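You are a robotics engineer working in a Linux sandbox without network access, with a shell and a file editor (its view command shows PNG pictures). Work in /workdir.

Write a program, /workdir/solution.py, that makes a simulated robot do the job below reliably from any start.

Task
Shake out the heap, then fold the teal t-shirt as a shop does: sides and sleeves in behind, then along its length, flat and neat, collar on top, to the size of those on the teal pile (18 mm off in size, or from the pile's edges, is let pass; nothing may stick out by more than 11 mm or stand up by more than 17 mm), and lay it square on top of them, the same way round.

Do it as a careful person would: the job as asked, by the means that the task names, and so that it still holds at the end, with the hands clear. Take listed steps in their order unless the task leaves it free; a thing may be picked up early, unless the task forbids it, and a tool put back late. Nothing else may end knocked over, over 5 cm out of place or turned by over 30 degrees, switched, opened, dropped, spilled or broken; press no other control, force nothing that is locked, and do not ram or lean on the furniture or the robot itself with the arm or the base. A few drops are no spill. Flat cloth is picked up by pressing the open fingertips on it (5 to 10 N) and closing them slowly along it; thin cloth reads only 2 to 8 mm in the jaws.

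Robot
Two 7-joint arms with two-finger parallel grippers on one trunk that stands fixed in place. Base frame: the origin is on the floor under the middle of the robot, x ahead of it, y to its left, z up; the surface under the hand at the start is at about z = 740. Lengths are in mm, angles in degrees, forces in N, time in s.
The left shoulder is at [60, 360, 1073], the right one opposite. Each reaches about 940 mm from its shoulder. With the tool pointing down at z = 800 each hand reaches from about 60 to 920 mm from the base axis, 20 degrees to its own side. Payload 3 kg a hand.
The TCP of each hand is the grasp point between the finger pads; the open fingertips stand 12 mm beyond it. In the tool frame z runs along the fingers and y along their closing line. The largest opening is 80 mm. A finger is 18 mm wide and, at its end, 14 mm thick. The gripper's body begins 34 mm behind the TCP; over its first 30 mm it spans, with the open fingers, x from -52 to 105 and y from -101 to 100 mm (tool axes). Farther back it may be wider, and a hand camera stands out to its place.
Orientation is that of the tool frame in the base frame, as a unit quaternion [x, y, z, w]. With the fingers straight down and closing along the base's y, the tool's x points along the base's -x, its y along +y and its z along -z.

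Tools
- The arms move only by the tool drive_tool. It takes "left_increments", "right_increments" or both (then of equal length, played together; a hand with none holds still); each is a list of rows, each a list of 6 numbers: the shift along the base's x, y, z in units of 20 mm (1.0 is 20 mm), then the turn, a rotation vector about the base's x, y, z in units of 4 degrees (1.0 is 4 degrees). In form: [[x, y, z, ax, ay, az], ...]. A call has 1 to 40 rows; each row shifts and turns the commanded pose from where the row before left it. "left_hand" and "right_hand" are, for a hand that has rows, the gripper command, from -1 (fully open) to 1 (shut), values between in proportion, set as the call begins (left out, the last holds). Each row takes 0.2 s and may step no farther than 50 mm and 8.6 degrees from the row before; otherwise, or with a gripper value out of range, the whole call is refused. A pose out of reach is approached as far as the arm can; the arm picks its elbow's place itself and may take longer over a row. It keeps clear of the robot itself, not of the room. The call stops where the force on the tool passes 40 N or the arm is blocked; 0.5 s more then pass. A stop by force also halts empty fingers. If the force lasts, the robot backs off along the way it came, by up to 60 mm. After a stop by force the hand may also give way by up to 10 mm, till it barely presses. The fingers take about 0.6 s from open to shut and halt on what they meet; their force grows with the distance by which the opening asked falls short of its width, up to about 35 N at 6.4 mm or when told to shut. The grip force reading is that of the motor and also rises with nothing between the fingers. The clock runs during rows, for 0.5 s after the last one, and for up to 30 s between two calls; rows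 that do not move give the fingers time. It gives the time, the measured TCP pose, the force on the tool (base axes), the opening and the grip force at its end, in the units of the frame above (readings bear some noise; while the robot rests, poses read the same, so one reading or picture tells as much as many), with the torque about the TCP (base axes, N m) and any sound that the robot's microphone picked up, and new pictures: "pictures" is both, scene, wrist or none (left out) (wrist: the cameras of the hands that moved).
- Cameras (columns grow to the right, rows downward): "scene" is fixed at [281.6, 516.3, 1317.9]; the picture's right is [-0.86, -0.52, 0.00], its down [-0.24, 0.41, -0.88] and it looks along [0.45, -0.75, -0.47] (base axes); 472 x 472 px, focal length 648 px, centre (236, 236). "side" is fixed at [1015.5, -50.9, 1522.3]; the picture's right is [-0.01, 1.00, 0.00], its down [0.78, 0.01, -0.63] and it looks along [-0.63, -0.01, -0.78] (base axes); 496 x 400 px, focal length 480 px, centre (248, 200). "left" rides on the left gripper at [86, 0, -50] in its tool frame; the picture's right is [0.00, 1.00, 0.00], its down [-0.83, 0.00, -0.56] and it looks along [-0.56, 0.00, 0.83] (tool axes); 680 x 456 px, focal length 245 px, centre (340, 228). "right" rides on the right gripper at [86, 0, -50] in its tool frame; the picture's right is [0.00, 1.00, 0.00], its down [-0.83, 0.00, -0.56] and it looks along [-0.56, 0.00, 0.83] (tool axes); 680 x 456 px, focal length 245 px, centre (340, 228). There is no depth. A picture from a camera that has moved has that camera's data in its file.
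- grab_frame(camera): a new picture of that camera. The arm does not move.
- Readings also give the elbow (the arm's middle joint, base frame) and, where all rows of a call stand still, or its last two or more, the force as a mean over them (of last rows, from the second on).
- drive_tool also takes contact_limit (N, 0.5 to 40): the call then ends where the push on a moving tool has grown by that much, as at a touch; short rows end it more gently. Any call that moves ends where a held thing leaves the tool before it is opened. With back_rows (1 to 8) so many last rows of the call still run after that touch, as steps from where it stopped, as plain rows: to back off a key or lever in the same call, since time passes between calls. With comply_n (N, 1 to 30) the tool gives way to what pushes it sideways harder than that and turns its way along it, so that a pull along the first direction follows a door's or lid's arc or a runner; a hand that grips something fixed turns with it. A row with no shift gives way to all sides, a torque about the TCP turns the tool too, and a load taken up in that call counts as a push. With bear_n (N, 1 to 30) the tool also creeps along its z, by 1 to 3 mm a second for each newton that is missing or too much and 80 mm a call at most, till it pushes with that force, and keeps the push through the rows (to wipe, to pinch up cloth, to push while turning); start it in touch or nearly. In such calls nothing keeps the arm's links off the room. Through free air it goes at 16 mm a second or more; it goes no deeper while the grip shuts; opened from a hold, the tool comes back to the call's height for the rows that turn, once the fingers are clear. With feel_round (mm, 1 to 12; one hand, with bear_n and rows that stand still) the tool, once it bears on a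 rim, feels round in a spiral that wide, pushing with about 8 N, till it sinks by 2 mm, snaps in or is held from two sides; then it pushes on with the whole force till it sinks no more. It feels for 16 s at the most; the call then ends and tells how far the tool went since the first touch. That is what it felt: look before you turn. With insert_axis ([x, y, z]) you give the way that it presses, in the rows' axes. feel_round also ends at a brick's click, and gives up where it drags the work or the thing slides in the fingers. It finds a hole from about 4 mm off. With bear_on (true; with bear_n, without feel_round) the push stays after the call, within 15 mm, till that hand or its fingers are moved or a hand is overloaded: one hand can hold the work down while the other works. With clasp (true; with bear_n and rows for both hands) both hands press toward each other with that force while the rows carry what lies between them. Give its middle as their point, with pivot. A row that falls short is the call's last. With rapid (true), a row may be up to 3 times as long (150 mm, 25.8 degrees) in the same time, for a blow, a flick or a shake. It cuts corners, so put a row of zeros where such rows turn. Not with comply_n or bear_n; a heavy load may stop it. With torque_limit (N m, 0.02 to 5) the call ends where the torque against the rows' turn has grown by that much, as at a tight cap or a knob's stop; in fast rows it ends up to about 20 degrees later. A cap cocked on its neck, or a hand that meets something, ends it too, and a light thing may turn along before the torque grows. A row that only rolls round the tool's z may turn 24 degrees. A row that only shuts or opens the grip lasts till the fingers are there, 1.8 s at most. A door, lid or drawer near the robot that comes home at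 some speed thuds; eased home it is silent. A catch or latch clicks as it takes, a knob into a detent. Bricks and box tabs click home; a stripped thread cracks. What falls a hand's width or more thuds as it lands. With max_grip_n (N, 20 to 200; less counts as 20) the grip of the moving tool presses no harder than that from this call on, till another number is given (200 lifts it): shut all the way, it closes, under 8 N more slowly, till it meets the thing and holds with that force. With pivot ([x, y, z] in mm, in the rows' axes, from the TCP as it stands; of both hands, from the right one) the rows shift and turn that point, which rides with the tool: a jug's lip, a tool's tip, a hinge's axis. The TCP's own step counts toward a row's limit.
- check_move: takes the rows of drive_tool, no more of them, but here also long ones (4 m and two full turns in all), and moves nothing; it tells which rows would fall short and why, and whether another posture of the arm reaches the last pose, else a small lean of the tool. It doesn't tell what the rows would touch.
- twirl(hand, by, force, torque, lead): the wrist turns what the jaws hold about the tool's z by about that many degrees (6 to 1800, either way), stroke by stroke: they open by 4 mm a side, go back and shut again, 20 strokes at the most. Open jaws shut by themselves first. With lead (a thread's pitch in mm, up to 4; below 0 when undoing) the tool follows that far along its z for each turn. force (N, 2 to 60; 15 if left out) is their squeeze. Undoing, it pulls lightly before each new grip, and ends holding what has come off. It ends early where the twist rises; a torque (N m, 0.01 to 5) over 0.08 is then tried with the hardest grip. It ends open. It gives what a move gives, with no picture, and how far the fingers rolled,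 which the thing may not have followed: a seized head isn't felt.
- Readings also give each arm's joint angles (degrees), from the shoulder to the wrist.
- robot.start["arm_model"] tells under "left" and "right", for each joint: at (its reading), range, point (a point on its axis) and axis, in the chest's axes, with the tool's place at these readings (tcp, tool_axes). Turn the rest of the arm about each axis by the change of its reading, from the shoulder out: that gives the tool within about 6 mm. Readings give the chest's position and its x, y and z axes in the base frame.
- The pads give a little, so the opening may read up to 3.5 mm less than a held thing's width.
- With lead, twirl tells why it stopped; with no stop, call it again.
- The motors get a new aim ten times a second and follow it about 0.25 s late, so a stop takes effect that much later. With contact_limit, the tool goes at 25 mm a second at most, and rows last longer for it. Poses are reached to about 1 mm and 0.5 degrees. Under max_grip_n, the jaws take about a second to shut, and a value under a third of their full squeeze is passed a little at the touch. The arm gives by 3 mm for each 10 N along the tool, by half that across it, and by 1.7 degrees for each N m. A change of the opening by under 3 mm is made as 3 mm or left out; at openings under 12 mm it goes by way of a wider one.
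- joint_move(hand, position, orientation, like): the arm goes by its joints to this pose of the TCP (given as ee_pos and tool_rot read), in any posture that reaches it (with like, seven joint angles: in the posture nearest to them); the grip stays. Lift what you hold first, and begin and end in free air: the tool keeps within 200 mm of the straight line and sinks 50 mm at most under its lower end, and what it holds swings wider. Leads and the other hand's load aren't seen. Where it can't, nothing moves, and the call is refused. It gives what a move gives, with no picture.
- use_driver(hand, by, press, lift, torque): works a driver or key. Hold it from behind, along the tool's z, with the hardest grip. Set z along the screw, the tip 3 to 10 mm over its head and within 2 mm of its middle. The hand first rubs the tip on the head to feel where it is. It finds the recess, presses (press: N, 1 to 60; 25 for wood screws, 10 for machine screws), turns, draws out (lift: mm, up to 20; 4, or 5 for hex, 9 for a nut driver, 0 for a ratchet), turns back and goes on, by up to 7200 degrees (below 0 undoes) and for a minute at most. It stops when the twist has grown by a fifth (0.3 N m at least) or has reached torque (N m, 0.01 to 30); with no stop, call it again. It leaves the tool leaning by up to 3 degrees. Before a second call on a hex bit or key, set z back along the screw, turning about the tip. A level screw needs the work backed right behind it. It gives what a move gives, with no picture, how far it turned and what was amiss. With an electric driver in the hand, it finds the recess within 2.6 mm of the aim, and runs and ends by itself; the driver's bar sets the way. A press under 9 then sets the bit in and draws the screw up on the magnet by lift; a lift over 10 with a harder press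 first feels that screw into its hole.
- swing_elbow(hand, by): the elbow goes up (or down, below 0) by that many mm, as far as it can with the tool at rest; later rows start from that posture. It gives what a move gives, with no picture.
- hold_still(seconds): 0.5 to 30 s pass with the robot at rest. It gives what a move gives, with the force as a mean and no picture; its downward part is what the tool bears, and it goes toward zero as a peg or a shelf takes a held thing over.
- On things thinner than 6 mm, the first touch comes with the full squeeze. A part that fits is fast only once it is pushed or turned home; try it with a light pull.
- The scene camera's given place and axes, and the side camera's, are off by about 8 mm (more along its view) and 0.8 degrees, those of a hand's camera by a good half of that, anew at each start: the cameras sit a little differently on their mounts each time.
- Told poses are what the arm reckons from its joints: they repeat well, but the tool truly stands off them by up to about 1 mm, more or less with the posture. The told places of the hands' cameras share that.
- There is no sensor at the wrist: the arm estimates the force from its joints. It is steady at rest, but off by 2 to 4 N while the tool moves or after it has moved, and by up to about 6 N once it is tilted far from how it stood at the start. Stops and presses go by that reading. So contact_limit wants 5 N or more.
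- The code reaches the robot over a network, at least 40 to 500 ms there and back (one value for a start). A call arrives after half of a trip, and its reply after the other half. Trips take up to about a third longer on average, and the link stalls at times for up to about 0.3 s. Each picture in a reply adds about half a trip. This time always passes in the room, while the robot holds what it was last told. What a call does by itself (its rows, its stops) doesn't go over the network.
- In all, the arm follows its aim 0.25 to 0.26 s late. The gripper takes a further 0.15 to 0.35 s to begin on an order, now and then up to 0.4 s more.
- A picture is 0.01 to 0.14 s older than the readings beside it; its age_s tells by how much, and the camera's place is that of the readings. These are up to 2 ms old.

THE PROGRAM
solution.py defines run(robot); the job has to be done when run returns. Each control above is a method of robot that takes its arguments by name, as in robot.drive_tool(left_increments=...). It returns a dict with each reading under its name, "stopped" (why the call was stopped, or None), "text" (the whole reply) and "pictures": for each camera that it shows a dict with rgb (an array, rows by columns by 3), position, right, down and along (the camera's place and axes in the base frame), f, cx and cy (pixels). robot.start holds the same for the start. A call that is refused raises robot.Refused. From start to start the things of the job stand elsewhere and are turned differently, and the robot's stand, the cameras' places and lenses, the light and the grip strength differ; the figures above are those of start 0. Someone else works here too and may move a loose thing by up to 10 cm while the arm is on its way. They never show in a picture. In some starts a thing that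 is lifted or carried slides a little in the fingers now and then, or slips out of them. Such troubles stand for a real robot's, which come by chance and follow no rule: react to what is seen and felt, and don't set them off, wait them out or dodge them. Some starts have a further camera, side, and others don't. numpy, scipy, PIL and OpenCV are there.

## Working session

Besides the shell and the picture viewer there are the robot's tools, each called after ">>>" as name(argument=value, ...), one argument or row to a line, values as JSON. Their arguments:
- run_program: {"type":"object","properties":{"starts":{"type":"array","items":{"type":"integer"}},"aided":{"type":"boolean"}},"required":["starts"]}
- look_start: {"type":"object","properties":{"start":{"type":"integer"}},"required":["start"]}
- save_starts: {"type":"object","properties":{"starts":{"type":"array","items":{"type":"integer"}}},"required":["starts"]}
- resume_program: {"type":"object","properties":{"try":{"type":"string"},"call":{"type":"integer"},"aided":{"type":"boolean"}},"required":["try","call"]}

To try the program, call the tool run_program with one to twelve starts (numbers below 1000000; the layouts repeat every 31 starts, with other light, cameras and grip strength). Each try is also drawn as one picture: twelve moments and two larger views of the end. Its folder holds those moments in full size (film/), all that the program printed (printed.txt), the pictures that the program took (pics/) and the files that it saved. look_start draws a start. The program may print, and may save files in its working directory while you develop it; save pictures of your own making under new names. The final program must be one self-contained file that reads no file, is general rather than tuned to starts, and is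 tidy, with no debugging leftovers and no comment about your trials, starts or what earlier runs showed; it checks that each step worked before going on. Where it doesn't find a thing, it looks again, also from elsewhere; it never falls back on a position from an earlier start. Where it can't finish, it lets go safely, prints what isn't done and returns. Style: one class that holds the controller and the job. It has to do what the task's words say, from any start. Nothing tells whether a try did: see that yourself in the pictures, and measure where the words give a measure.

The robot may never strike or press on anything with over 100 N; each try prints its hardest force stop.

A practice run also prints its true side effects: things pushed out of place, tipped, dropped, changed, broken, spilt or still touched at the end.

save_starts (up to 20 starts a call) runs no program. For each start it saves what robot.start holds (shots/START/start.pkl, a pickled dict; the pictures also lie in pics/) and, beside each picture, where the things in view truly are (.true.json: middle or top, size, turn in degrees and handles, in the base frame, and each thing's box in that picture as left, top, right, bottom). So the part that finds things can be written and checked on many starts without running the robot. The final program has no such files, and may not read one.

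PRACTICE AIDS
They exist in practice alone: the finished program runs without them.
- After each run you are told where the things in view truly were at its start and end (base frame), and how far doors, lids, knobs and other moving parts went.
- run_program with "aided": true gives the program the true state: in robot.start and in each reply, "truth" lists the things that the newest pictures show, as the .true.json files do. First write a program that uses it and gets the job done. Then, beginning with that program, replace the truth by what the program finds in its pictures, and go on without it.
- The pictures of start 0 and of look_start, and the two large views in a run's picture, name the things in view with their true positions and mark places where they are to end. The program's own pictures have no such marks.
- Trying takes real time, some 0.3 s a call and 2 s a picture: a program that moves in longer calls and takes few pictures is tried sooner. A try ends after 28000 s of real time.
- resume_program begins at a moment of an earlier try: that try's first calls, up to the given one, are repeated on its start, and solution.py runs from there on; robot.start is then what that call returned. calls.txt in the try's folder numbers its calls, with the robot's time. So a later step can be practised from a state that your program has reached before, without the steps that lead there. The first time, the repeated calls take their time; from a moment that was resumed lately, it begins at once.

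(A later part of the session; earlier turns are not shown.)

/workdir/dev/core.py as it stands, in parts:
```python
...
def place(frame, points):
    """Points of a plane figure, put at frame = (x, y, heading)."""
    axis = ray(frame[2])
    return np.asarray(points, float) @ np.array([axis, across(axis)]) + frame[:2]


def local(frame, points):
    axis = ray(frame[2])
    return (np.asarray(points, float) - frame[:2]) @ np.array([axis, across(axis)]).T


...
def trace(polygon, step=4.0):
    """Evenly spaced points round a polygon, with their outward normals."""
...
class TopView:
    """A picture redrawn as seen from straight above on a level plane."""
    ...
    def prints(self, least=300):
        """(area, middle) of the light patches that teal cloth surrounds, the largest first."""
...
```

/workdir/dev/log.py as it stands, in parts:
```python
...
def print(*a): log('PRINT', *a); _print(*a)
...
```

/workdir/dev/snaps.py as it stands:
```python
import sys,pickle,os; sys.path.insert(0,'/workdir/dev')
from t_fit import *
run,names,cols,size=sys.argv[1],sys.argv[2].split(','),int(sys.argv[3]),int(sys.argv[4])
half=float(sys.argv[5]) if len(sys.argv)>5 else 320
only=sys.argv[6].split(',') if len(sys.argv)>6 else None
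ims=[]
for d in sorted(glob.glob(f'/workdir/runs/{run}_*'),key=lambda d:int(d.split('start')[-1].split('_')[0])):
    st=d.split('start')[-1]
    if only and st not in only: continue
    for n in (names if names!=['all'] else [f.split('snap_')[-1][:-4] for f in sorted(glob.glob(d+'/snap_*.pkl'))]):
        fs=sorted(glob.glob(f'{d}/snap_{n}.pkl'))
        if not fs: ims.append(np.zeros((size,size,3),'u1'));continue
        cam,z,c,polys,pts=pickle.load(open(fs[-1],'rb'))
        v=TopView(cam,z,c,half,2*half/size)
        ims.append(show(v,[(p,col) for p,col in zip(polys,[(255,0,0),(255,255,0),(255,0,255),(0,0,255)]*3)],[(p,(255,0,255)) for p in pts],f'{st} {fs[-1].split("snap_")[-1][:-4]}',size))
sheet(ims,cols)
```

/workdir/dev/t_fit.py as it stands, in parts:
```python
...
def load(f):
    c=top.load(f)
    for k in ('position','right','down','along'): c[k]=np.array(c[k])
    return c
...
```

```bash
cd /workdir && for s in 35 15 17; do echo == $s; awk '/fit two/{f=1} f' runs/039_start$s/log.txt | grep -v '^      [CT]' | head -32 | cut -c1-250; done
```

```text
== 35
fit two 0.97 [514, 463, 270] True
STATE 05two 52
#53 swing/take_middle joint_move 
#54 pinch/pinch r4 t=129.6 (1.5/1) l:[431, 233, 785] F[0, 0, 0] w75.7
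#55 pinch/pinch r2 t=130.7 (1.1/4) l:[431, 233, 760] F[0, 0, 2] w75.7
#56 pinch/pinch r1 t=133.8 (3.1/26) l:[432, 232, 756] F[0, -1, 9] w5.1
   joints ([-1, 22, 12, 152, -38, 7, 47], [255, 347, 1335]) ([-26, -16, 20, 143, 7, 52, -140], [64, -330, 1398]) 0 0
#57 reaches/take_middle check_move every row is in reach
#58 take_middle/fold_onto_pile r6 t=136.1 (2.3/25) l:[429, 235, 791] F[3, 1, 1] w4.6
#59 pinch/pinch r11 t=139.3 (3.2/32) r:[594, 232, 786] F[0, 1, -1] w75.9
#60 pinch/pinch r2 t=140.6 (1.3/12) r:[594, 232, 761] F[0, 2, 0] w75.9
#61 pinch/pinch r1 t=143.1 (2.5/31) r:[596, 232, 756] F[-3, -1, 7] w5.3
   joints ([-38, 35, 35, 164, -25, -33, 5], [276, 472, 1291]) ([37, 78, 27, 43, -34, 62, -121], [297, -136, 1066]) 225 78
#62 take_middle/fold_onto_pile r1 t=144.1 (1.0/15) r:[595, 231, 776] F[0, 0, -1] w5.3
#63 fold_onto_pile/attempt r32 t=151.9 (7.8/102) l:[643, -96, 1054] F[2, 0, 0] w4.0 r:[644, -219, 1053] F[-1, 0, -2] w4.8
#64 fold_onto_pile/attempt r13 t=155.5 (3.6/60) l:[431, -73, 810] F[2, 0, 0] w4.0 r:[430, -240, 808] F[1, 2, -1] w4.8
#65 let_go/fold_onto_pile r1 t=156.8 (1.3/14) l:[430, -74, 810] F[2, 0, 1] w44.0 r:[430, -241, 808] F[1, 2, -2] w43.8
#66 let_go/fold_onto_pile r2 t=158.6 (1.8/12) l:[431, -73, 890] F[2, 1, 1] w44.0 r:[431, -241, 889] F[1, 2, -2] w43.8
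#67 withdraw/fold_onto_pile r3 t=159.8 (1.2/1) l:[430, -4, 930] F[2, -1, 0] w44.0
#68 withdraw/fold_onto_pile r3 t=161.2 (1.4/1) r:[431, -311, 929] F[0, 2, -2] w43.8
#69 swing/withdraw joint_move 
#70 swing/withdraw joint_move 
STATE laid 70
#71 scan/pat r5 t=170.2 (1.7/2) r:[397, -158, 954] F[-1, 1, 0] w43.8
#72 scan/pat r3 t=171.7 (1.5/2) r:[448, -102, 954] F[-1, 0, -1] w43.8
#73 scan/pat r3 t=173.1 (1.4/1) r:[497, -158, 954] F[-1, 2, -1] w43.8
#74 scan/pat r3 t=174.6 (1.5/2) r:[447, -212, 953] F[0, 0, 0] w43.8
#75 pat/pat r3 t=176.2 (1.6/1) r:[577, -134, 865] F[-2, 1, -1] w79.9
#76 pat/pat r40 t=185.0 (8.8/75) r:[419, -181, 801] F[0, 2, 5] w79.6
#77 pat/pat r7 t=187.1 (2.1/21) r:[420, -133, 834] F[0, 0, -3] w79.9
#78 scan/pat r4 t=188.7 (1.6/3) r:[397, -157, 953] F[0, 1, 0] w79.9
#79 scan/pat r3 t=190.2 (1.5/2) r:[447, -103, 953] F[-2, 1, -3] w79.9
== 15
fit two 0.97 [515, 348, 269] True
STATE 05two 53
#54 swing/take_middle joint_move 
#55 pinch/pinch r4 t=141.8 (1.6/2) l:[429, 121, 785] F[0, 0, 1] w75.7
#56 pinch/pinch r2 t=143.0 (1.2/4) l:[430, 120, 761] F[-1, 0, 1] w75.7
#57 pinch/pinch r1 t=148.8 (5.8/49) l:[430, 120, 756] F[-1, 1, 9] w6.7
   joints ([7, 27, 19, 143, -39, 14, 62], [268, 309, 1320]) ([-27, -16, 21, 143, 7, 52, -141], [63, -329, 1398]) 0 0
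#58 reaches/take_middle check_move every row is in reach
#59 take_middle/fold_onto_pile r6 t=153.1 (4.3/47) l:[429, 120, 792] F[0, -1, 1] w3.7
#60 pinch/pinch r10 t=156.5 (3.4/46) r:[594, 118, 786] F[1, 1, 0] w76.0
#61 pinch/pinch r2 t=157.7 (1.2/16) r:[593, 118, 761] F[1, 0, 0] w76.0
#62 pinch/pinch r1 t=163.6 (5.9/71) r:[594, 118, 755] F[0, -1, 9] w8.3
   joints ([64, 20, -30, 147, 133, 34, -99], [175, 219, 1344]) ([14, 64, 37, 80, -44, 52, -116], [352, -237, 1154]) 225 78
#63 take_middle/fold_onto_pile r1 t=164.7 (1.1/15) r:[593, 118, 774] F[0, 0, 0] w8.0
#64 fold_onto_pile/attempt r32 t=172.6 (7.9/105) l:[704, -303, 1056] F[-1, 0, 0] w3.4 r:[698, -422, 1054] F[-1, 1, -1] w5.1
#65 fold_onto_pile/attempt r13 t=176.9 (4.3/49) l:[492, -271, 810] F[0, -1, 1] w3.4 r:[484, -434, 809] F[0, 0, 0] w5.1
#66 let_go/fold_onto_pile r1 t=179.1 (2.2/22) l:[492, -270, 812] F[-1, 0, 0] w43.4 r:[484, -434, 809] F[0, 0, 0] w44.2
#67 let_go/fold_onto_pile r2 t=180.2 (1.1/9) l:[493, -271, 891] F[0, 0, 0] w43.4 r:[484, -434, 888] F[-1, 2, 0] w44.2
#68 withdraw/fold_onto_pile r3 t=181.7 (1.5/2) l:[496, -201, 931] F[0, 0, 1] w43.4
#69 withdraw/fold_onto_pile r3 t=183.0 (1.3/1) r:[481, -504, 929] F[-1, 1, 0] w44.2
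#70 swing/withdraw joint_move 
#71 swing/withdraw joint_move 
STATE laid 71
#72 scan/pat r5 t=189.8 (1.8/2) r:[454, -356, 953] F[0, 1, 0] w44.2
#73 scan/pat r3 t=191.7 (1.9/2) r:[505, -301, 953] F[-2, 1, 0] w44.2
#74 scan/pat r3 t=193.5 (1.8/2) r:[555, -356, 953] F[0, 3, 0] w44.2
#75 scan/pat r3 t=195.6 (2.1/2) r:[505, -411, 953] F[-1, 1, 0] w44.2
#76 pat/pat r3 t=198.5 (2.9/2) r:[636, -334, 864] F[0, 2, 0] w80.0
#77 pat/pat r40 t=207.3 (8.8/61) r:[476, -375, 802] F[-2, 1, 7] w80.0
#78 pat/pat r7 t=209.4 (2.1/15) r:[478, -327, 834] F[0, 1, -1] w80.0
#79 scan/pat r4 t=211.3 (1.9/2) r:[455, -356, 953] F[-1, 1, 0] w80.0
#80 scan/pat r3 t=213.6 (2.3/3) r:[505, -302, 953] F[0, 3, 1] w80.0
== 17
fit two 0.93 [563, 415, 270] True
STATE 05two 52
#53 swing/take_middle joint_move 
#54 pinch/pinch r4 t=126.6 (1.4/2) l:[482, 189, 785] F[0, 0, -1] w75.5
#55 pinch/pinch r2 t=127.6 (1.0/5) l:[482, 189, 760] F[1, 0, 0] w75.5
#56 pinch/pinch r1 t=131.1 (3.5/32) l:[483, 189, 757] F[1, 1, 7] w6.1
   joints ([-1, 27, 17, 141, -33, 14, 46], [275, 340, 1318]) ([-26, -15, 20, 143, 7, 52, -140], [64, -330, 1398]) 0 0
#57 reaches/take_middle check_move every row is in reach
#58 take_middle/fold_onto_pile r6 t=133.1 (2.0/19) l:[481, 189, 792] F[2, 0, -1] w5.8
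#59 pinch/pinch r11 t=136.1 (3.0/32) r:[644, 190, 785] F[1, -1, 0] w76.2
#60 pinch/pinch r2 t=137.3 (1.2/14) r:[644, 189, 760] F[1, -1, 0] w76.2
#61 pinch/pinch r1 t=140.1 (2.8/35) r:[646, 190, 757] F[-1, -2, 9] w5.8
   joints ([-23, 38, 24, 151, -43, -32, 28], [305, 430, 1277]) ([32, 78, 26, 44, -34, 59, -125], [315, -155, 1068]) 225 78
#62 take_middle/fold_onto_pile r1 t=141.1 (1.0/13) r:[645, 189, 776] F[1, 0, -1] w5.8
#63 fold_onto_pile/attempt r32 t=148.7 (7.6/112) l:[803, -159, 1055] F[1, 0, -2] w5.4 r:[794, -280, 1053] F[1, 0, -1] w5.4
#64 fold_onto_pile/attempt r13 t=152.8 (4.1/70) l:[592, -121, 810] F[2, 0, 1] w5.4 r:[580, -284, 808] F[0, 0, 0] w5.4
#65 let_go/fold_onto_pile r1 t=154.7 (1.9/25) l:[593, -120, 810] F[1, -2, 0] w44.2 r:[580, -284, 808] F[0, 0, -1] w44.2
#66 let_go/fold_onto_pile r2 t=155.9 (1.2/9) l:[592, -120, 890] F[0, -1, -1] w44.2 r:[580, -285, 889] F[0, 0, 0] w44.2
#67 withdraw/fold_onto_pile r3 t=157.1 (1.2/1) l:[598, -50, 930] F[0, 0, -1] w44.2
#68 withdraw/fold_onto_pile r3 t=158.4 (1.3/1) r:[574, -354, 928] F[0, -1, 0] w44.2
#69 swing/withdraw joint_move 
#70 swing/withdraw joint_move 
STATE laid 70
#71 scan/pat r5 t=166.7 (2.5/3) r:[553, -209, 953] F[2, -1, 0] w44.2
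#72 scan/pat r3 t=168.3 (1.6/2) r:[603, -154, 952] F[0, -1, -2] w44.2
#73 scan/pat r3 t=169.6 (1.3/2) r:[653, -209, 953] F[1, -1, -1] w44.2
#74 scan/pat r3 t=171.0 (1.4/2) r:[602, -264, 952] F[1, -1, -1] w44.2
#75 pat/pat r3 t=173.2 (2.2/2) r:[735, -189, 864] F[0, 0, 0] w80.0
#76 pat/pat r40 t=181.8 (8.6/89) r:[573, -225, 802] F[-1, -1, 6] w80.0
#77 pat/pat r7 t=184.0 (2.2/18) r:[577, -176, 834] F[0, -1, -1] w80.0
#78 scan/pat r4 t=185.6 (1.6/2) r:[553, -209, 952] F[2, 0, -1] w80.0
#79 scan/pat r3 t=186.9 (1.3/1) r:[603, -154, 952] F[1, -2, 0] w80.0
```

```bash
cd /workdir && grep -n -A1 'draw_pile_near\|push_pile_back\|^PILE' runs/039_start13/log.txt | grep -v '^--\|^[0-9]*-      [CT]' | cut -c1-200 | head -50; python3 dev/snaps.py 039 05two,06stack,04one 6 310 260 13,14,35,15,16,17,1,8
```

```text
8:PILE True (array([ 770.1, -314.4,   -9.3]), [221, 200]) drawn 0 [([773, -313], -98.0), ([782, -318], -100.0)]
9-pile [ 770.05943657 -314.35289318   -9.28539613] [221.1622211  199.52418547] edge [500, 0, 0] work [675, 348, -90] strip [614, 348, -90]
74:PILE True (array([ 771. , -314.9,   -9.4]), [222, 198]) drawn 0 [([773, -313], -98.0), ([782, -318], -100.0)]
75:#51 draw_pile_near/attempt r4 t=125.4 (2.0/1) r:[754, -314, 840] F[0, -3, 0] w79.7
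76:#52 draw_pile_near/attempt r37 t=133.7 (8.3/14) r:[589, -313, 788] F[6, -2, 16] w79.7
77:#53 draw_pile_near/attempt r3 t=135.1 (1.4/3) r:[583, -314, 867] F[-1, -1, 0] w79.7
78-#54 look/see_pile r4 t=136.9 (1.8/2) l:[498, 400, 1018] F[3, 0, -1] w79.7 r:[694, -316, 1120] F[1, -2, 1] w79.7
81:PILE True (array([ 609.4, -314.2,   -9.3]), [231, 200]) drawn 0 [([609, -313], -97.0), ([618, -317], -100.0)]
82-#55 swing/withdraw joint_move 
144:#88 swing/push_pile_back joint_move 
145:#89 push_pile_back/succeeds r5 t=231.7 (1.8/3) r:[462, -290, 781] F[0, -2, 0] w80.0
146-     ! right hand out of reach, approached as far as the arm can: row 5 (row 5: joint 6 at its end (1 is at the shoulder); short by 22.0 mm and 0.0 degrees)
147:#90 push_pile_back/succeeds r5 t=232.8 (1.1/1) r:[456, -289, 782] F[0, -1, 0] w80.0
148-     ! right hand out of reach, approached as far as the arm can: row 1 (row 1: joint 6 at its end (1 is at the shoulder); short by 24.0 mm and 0.0 degrees)
152:PILE True (array([ 600.7, -309.1,   -9.1]), [240, 195]) drawn 161 [([609, -313], -97.0), ([618, -317], -100.0)]
153:#92 swing/push_pile_back joint_move 
154:#93 push_pile_back/succeeds r4 t=240.1 (1.8/1) r:[452, -285, 759] F[-2, 1, 3] w80.0
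155:#94 <genexpr>/push_pile_back r20 t=244.7 (4.6/40) r:[618, -290, 759] F[0, 0, 0] w80.0
156-     ! stopped in row 19 (right hand): the force on the tool passed its limit at 40 N (the readings are from after the stop); the commanded pose is now the measured one
157:#95 <genexpr>/push_pile_back r3 t=246.1 (1.4/12) r:[634, -289, 761] F[-1, -2, -1] w80.0
158-     ! stopped in row 3 (right hand): the force on the tool passed its limit at 40 N (the readings are from after the stop); the commanded pose is now the measured one
159:#96 push_pile_back/succeeds r5 t=248.0 (1.9/7) r:[604, -284, 870] F[-1, 1, -1] w80.0
160-#97 look/see_pile r4 t=249.7 (1.7/2) l:[500, 400, 1020] F[2, 1, -2] w79.8 r:[610, -309, 1122] F[-2, -1, 0] w80.0
163:PILE True (array([ 754.5, -313. ,   -6.1]), [236, 197]) drawn 170 [([759, -316], -94.0), ([766, -317], -97.0)]
```

View /tmp/m.png

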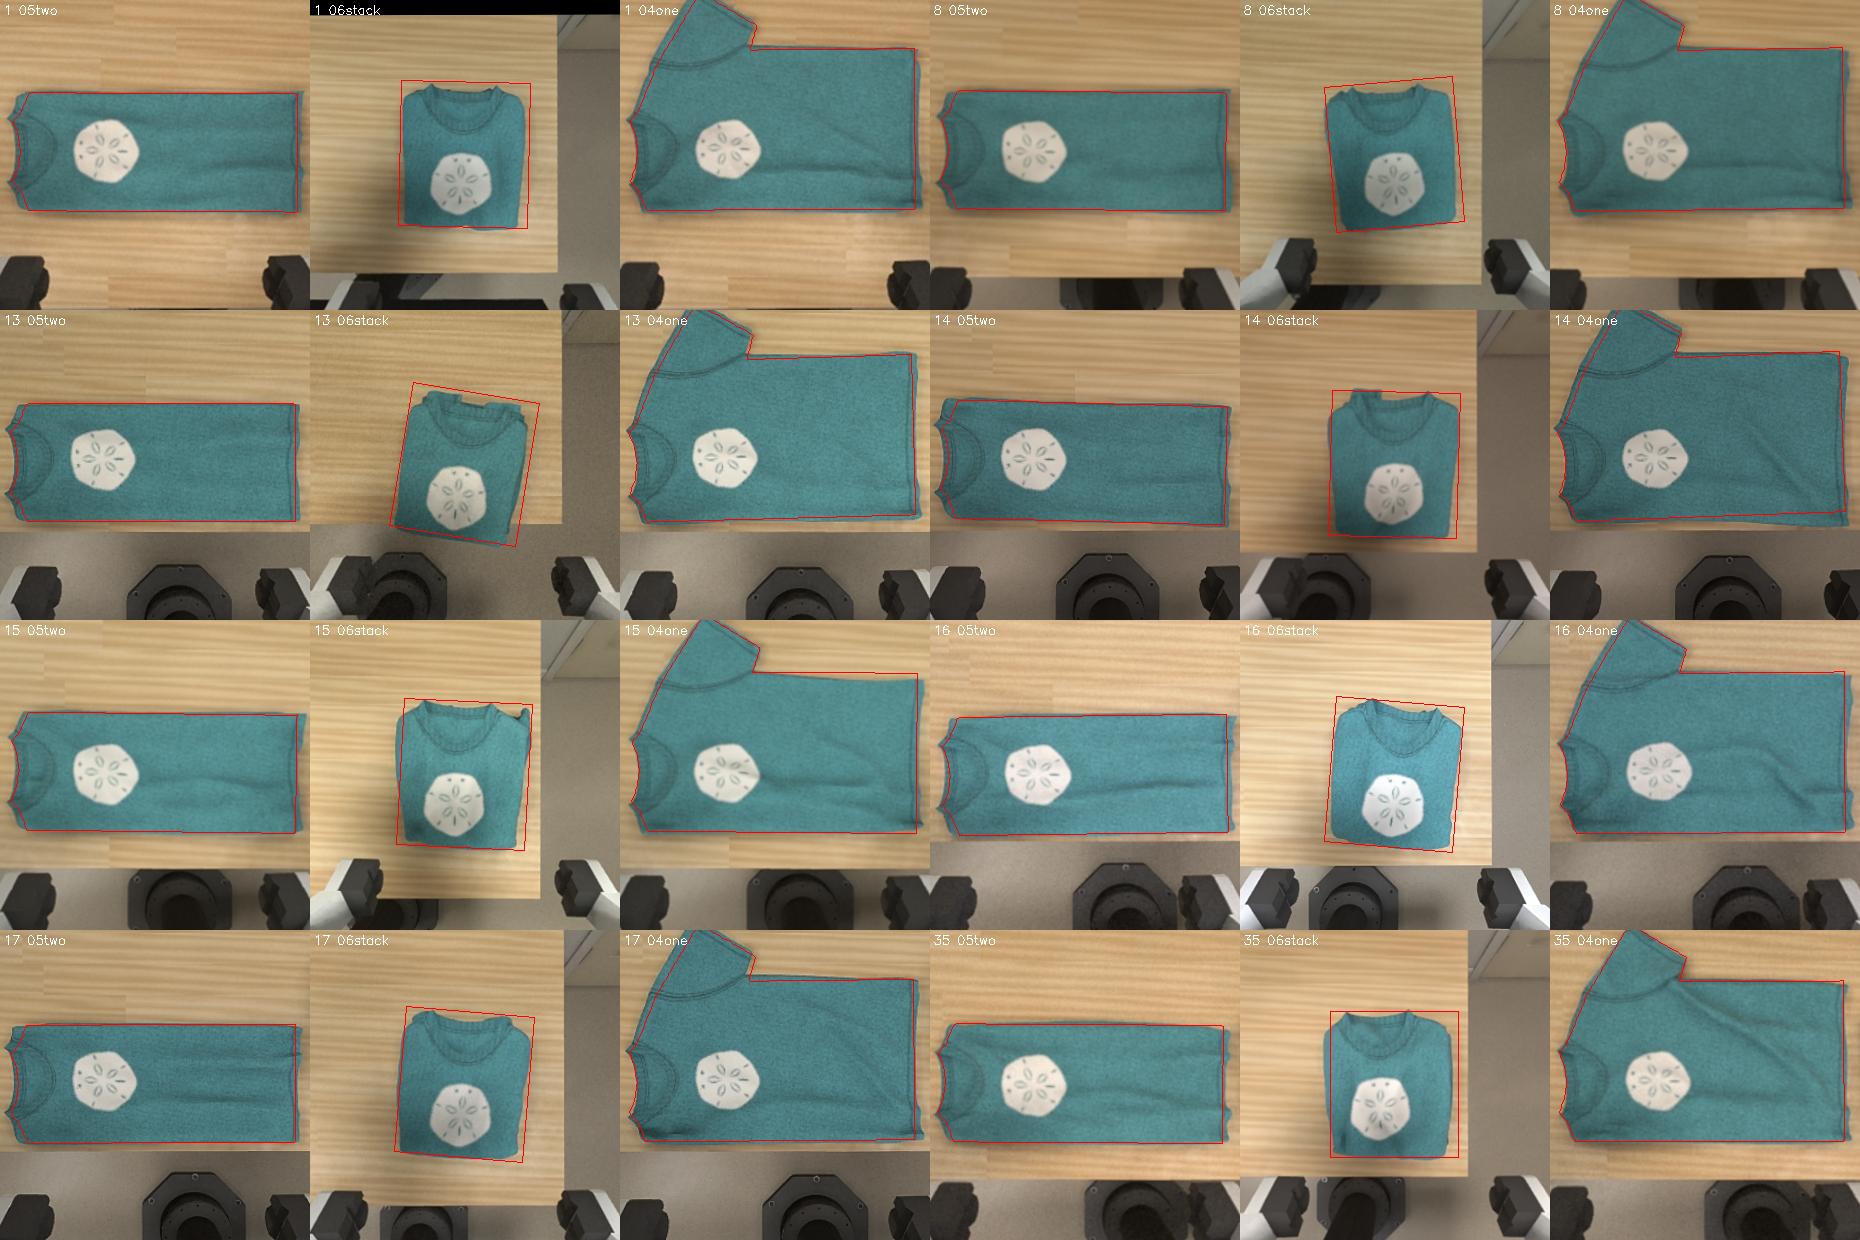

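```bash
cd /workdir && cat > dev/offs.py <<'EOF'
import sys, glob, pickle, numpy as np, re
exec(open('/workdir/dev/core.py').read())
for run in sys.argv[1:]:
  for d in sorted(glob.glob(f'/workdir/runs/{run}_start*')):
    for f in sorted(glob.glob(d + '/snap_*stack.pkl')):
        k = int(f.split('snap_')[1][:2]); two = f'{d}/state_{k-1:02d}two.pkl'
        try: s = pickle.load(open(two, 'rb'))
        except FileNotFoundError: continue
        cam, z, c, _, _ = pickle.load(open(two.replace('state', 'snap'), 'rb')); v = TopView(cam, z, c)
        pr = v.prints(4000)[0][1]
        def line(vv):
            p = local(s['frame'], trace(s['outline'], 3.0)[0]); p = p[(abs(p[:, 1] - vv) < 45) & (p[:, 0] > 60) & (p[:, 0] < 450)]
            sl, of = np.polyfit(p[:, 0], p[:, 1], 1); return np.r_[place(s['frame'], (0, of)), s['frame'][2] + np.degrees(np.arctan(sl))]
        a, b = line(-99), line(99); ax = (a + b) / 2; p = local(ax, s['outline'])
        u = (p[:, 0].min() + np.median(p[(p[:, 0] > p[:, 0].max() - 30) & (abs(p[:, 1]) < 80), 0])) / 2 - 11
        q = local(ax, pr); w = [np.ptp(p[abs(p[:, 0] - uu) < 15, 1]) for uu in (60, u, 440)]
        t = pickle.load(open(f.replace('snap', 'state'), 'rb'))
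        cam, z, c, _, _ = pickle.load(open(f, 'rb')); v2 = TopView(cam, z, c)
        m = local(t['pile'], v2.prints(4000)[0][1]); o = local(t['pile'], t['outline'])
        print(d.split('/')[-1].ljust(14), f'strip w {w[0]:.0f} {w[1]:.0f} {w[2]:.0f} print from fold {u-q[0]:.0f} v {-q[1]:.0f} | on pile {m[0]:.0f} {m[1]:.0f} => du {m[0]-(u-q[0]):.0f} dv {m[1]+q[1]:.0f} | u {o[:,0].min():.0f} {o[:,0].max():.0f} v {o[:,1].min():.0f} {o[:,1].max():.0f}', 'y', int(s['strip'][1]), 'x', int(s['strip'][0]), 'pile', t['pile'].round().astype(int))
EOF
python3 dev/offs.py 034 039
```

```text
034_start10    strip w 203 197 209 print from fold -413 v -3 | on pile -46 9 => du 368 dv 12 | u -119 123 v -102 113 y 444 x 471 pile [ 523 -174    1]
034_start11    strip w 195 197 195 print from fold -433 v -132 | on pile -47 -3 => du 386 dv 128 | u -123 119 v -100 103 y 402 x 514 pile [ 679 -227    9]
034_start13    strip w 194 195 201 print from fold -451 v 66 | on pile -50 -1 => du 402 dv -67 | u -124 118 v -111 114 y 348 x 613 pile [ 597 -315   -9]
034_start14    strip w 202 197 206 print from fold 71 v -1 | on pile -51 10 => du -122 dv 10 | u -124 119 v -96 114 y 348 x 562 pile [ 598 -341   -2]
034_start18    strip w 197 200 201 print from fold -411 v -60 | on pile -49 2 => du 361 dv 61 | u -128 118 v -108 106 y 483 x 475 pile [ 570 -136   -2]
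034_start19    strip w 198 197 198 print from fold 73 v 5 | on pile -48 4 => du -121 dv -1 | u -123 115 v -110 108 y 348 x 514 pile [ 592 -371    7]
034_start2     strip w 203 198 198 print from fold -436 v -50 | on pile -49 3 => du 387 dv 53 | u -125 120 v -107 106 y 348 x 562 pile [ 648 -284    8]
034_start5     strip w 191 191 200 print from fold -422 v -46 | on pile -59 -2 => du 363 dv 44 | u -129 117 v -101 98 y 354 x 562 pile [ 644 -279  -11]
034_start9     strip w 192 194 196 print from fold -413 v -86 | on pile -54 -0 => du 359 dv 86 | u -126 122 v -107 102 y 402 x 514 pile [ 631 -215   -2]
039_start1     strip w 198 198 200 print from fold -466 v 81 | on pile -48 5 => du 418 dv -76 | u -125 113 v -100 104 y 348 x 509 pile [ 474 -322   -1]
039_start13    strip w 192 191 195 print from fold -456 v 53 | on pile -57 3 => du 399 dv -50 | u -128 113 v -97 104 y 348 x 613 pile [ 609 -314   -9]
039_start134   strip w 197 198 204 print from fold -417 v 22 | on pile -44 6 => du 373 dv -17 | u -126 122 v -100 110 y 444 x 509 pile [ 523 -174    1]
039_start14    strip w 202 196 202 print from fold 71 v -3 | on pile -49 -0 => du -120 dv 3 | u -123 124 v -105 110 y 348 x 562 pile [ 614 -342   -1]
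039_start15    strip w 197 200 201 print from fold 72 v 3 | on pile -50 15 => du -122 dv 12 | u -124 119 v -108 116 y 348 x 509 pile [ 580 -357   -3]
039_start16    strip w 198 203 200 print from fold -417 v -16 | on pile -52 -3 => du 366 dv 13 | u -123 122 v -105 105 y 410 x 562 pile [ 620 -216   -5]
039_start17    strip w 201 200 195 print from fold -420 v -78 | on pile -52 2 => du 368 dv 81 | u -123 118 v -105 111 y 413 x 562 pile [ 678 -209   -5]
039_start173   strip w 202 202 191 print from fold -415 v -19 | on pile -44 6 => du 372 dv 25 | u -127 113 v -112 108 y 485 x 504 pile [ 571 -135   -2]
039_start35    strip w 195 201 194 print from fold -417 v 30 | on pile -40 24 => du 377 dv -6 | u -124 122 v -96 116 y 457 x 513 pile [ 522 -157    0]
039_start35    strip w 194 197 207 print from fold -415 v 16 | on pile -33 -1 => du 382 dv -17 | u -120 118 v -101 101 y 458 x 513 pile [ 522 -157    0]
039_start8     strip w 197 194 204 print from fold -433 v 7 | on pile -48 5 => du 385 dv -2 | u -124 114 v -100 111 y 348 x 509 pile [ 545 -282    5]
```

```bash
cd /workdir && sed -i "s/pr = v.prints(4000)\[0\]\[1\]/pr = [m for _, m in v.prints(4000) if encloses(s['outline'], m)][0]/" dev/offs.py && python3 dev/offs.py 034 039
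```

```text
034_start10    strip w 203 197 209 print from fold 73 v 0 | on pile -46 9 => du -118 dv 8 | u -119 123 v -102 113 y 444 x 471 pile [ 523 -174    1]
034_start11    strip w 195 197 195 print from fold 74 v -6 | on pile -47 -3 => du -120 dv 3 | u -123 119 v -100 103 y 402 x 514 pile [ 679 -227    9]
034_start13    strip w 194 195 201 print from fold 75 v 2 | on pile -50 -1 => du -125 dv -2 | u -124 118 v -111 114 y 348 x 613 pile [ 597 -315   -9]
034_start14    strip w 202 197 206 print from fold 71 v -1 | on pile -51 10 => du -122 dv 10 | u -124 119 v -96 114 y 348 x 562 pile [ 598 -341   -2]
034_start18    strip w 197 200 201 print from fold 74 v -3 | on pile -49 2 => du -124 dv 5 | u -128 118 v -108 106 y 483 x 475 pile [ 570 -136   -2]
034_start19    strip w 198 197 198 print from fold 73 v 5 | on pile -48 4 => du -121 dv -1 | u -123 115 v -110 108 y 348 x 514 pile [ 592 -371    7]
034_start2     strip w 203 198 198 print from fold 74 v 1 | on pile -49 3 => du -123 dv 3 | u -125 120 v -107 106 y 348 x 562 pile [ 648 -284    8]
034_start5     strip w 191 191 200 print from fold 74 v -2 | on pile -59 -2 => du -133 dv -0 | u -129 117 v -101 98 y 354 x 562 pile [ 644 -279  -11]
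034_start9     strip w 192 194 196 print from fold 74 v -1 | on pile -54 -0 => du -128 dv 1 | u -126 122 v -107 102 y 402 x 514 pile [ 631 -215   -2]
039_start1     strip w 198 198 200 print from fold 71 v -2 | on pile -48 5 => du -119 dv 7 | u -125 113 v -100 104 y 348 x 509 pile [ 474 -322   -1]
039_start13    strip w 192 191 195 print from fold 73 v -5 | on pile -57 3 => du -130 dv 9 | u -128 113 v -97 104 y 348 x 613 pile [ 609 -314   -9]
039_start134   strip w 197 198 204 print from fold 74 v 1 | on pile -44 6 => du -118 dv 5 | u -126 122 v -100 110 y 444 x 509 pile [ 523 -174    1]
039_start14    strip w 202 196 202 print from fold 71 v -3 | on pile -49 -0 => du -120 dv 3 | u -123 124 v -105 110 y 348 x 562 pile [ 614 -342   -1]
039_start15    strip w 197 200 201 print from fold 72 v 3 | on pile -50 15 => du -122 dv 12 | u -124 119 v -108 116 y 348 x 509 pile [ 580 -357   -3]
039_start16    strip w 198 203 200 print from fold 69 v -1 | on pile -52 -3 => du -120 dv -2 | u -123 122 v -105 105 y 410 x 562 pile [ 620 -216   -5]
039_start17    strip w 201 200 195 print from fold 70 v -5 | on pile -52 2 => du -122 dv 7 | u -123 118 v -105 111 y 413 x 562 pile [ 678 -209   -5]
039_start173   strip w 202 202 191 print from fold 73 v -2 | on pile -44 6 => du -116 dv 7 | u -127 113 v -112 108 y 485 x 504 pile [ 571 -135   -2]
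039_start35    strip w 195 201 194 print from fold 70 v 4 | on pile -40 24 => du -110 dv 20 | u -124 122 v -96 116 y 457 x 513 pile [ 522 -157    0]
039_start35    strip w 194 197 207 print from fold 77 v -3 | on pile -33 -1 => du -111 dv 2 | u -120 118 v -101 101 y 458 x 513 pile [ 522 -157    0]
039_start8     strip w 197 194 204 print from fold 73 v 2 | on pile -48 5 => du -122 dv 3 | u -124 114 v -100 111 y 348 x 509 pile [ 545 -282    5]
```

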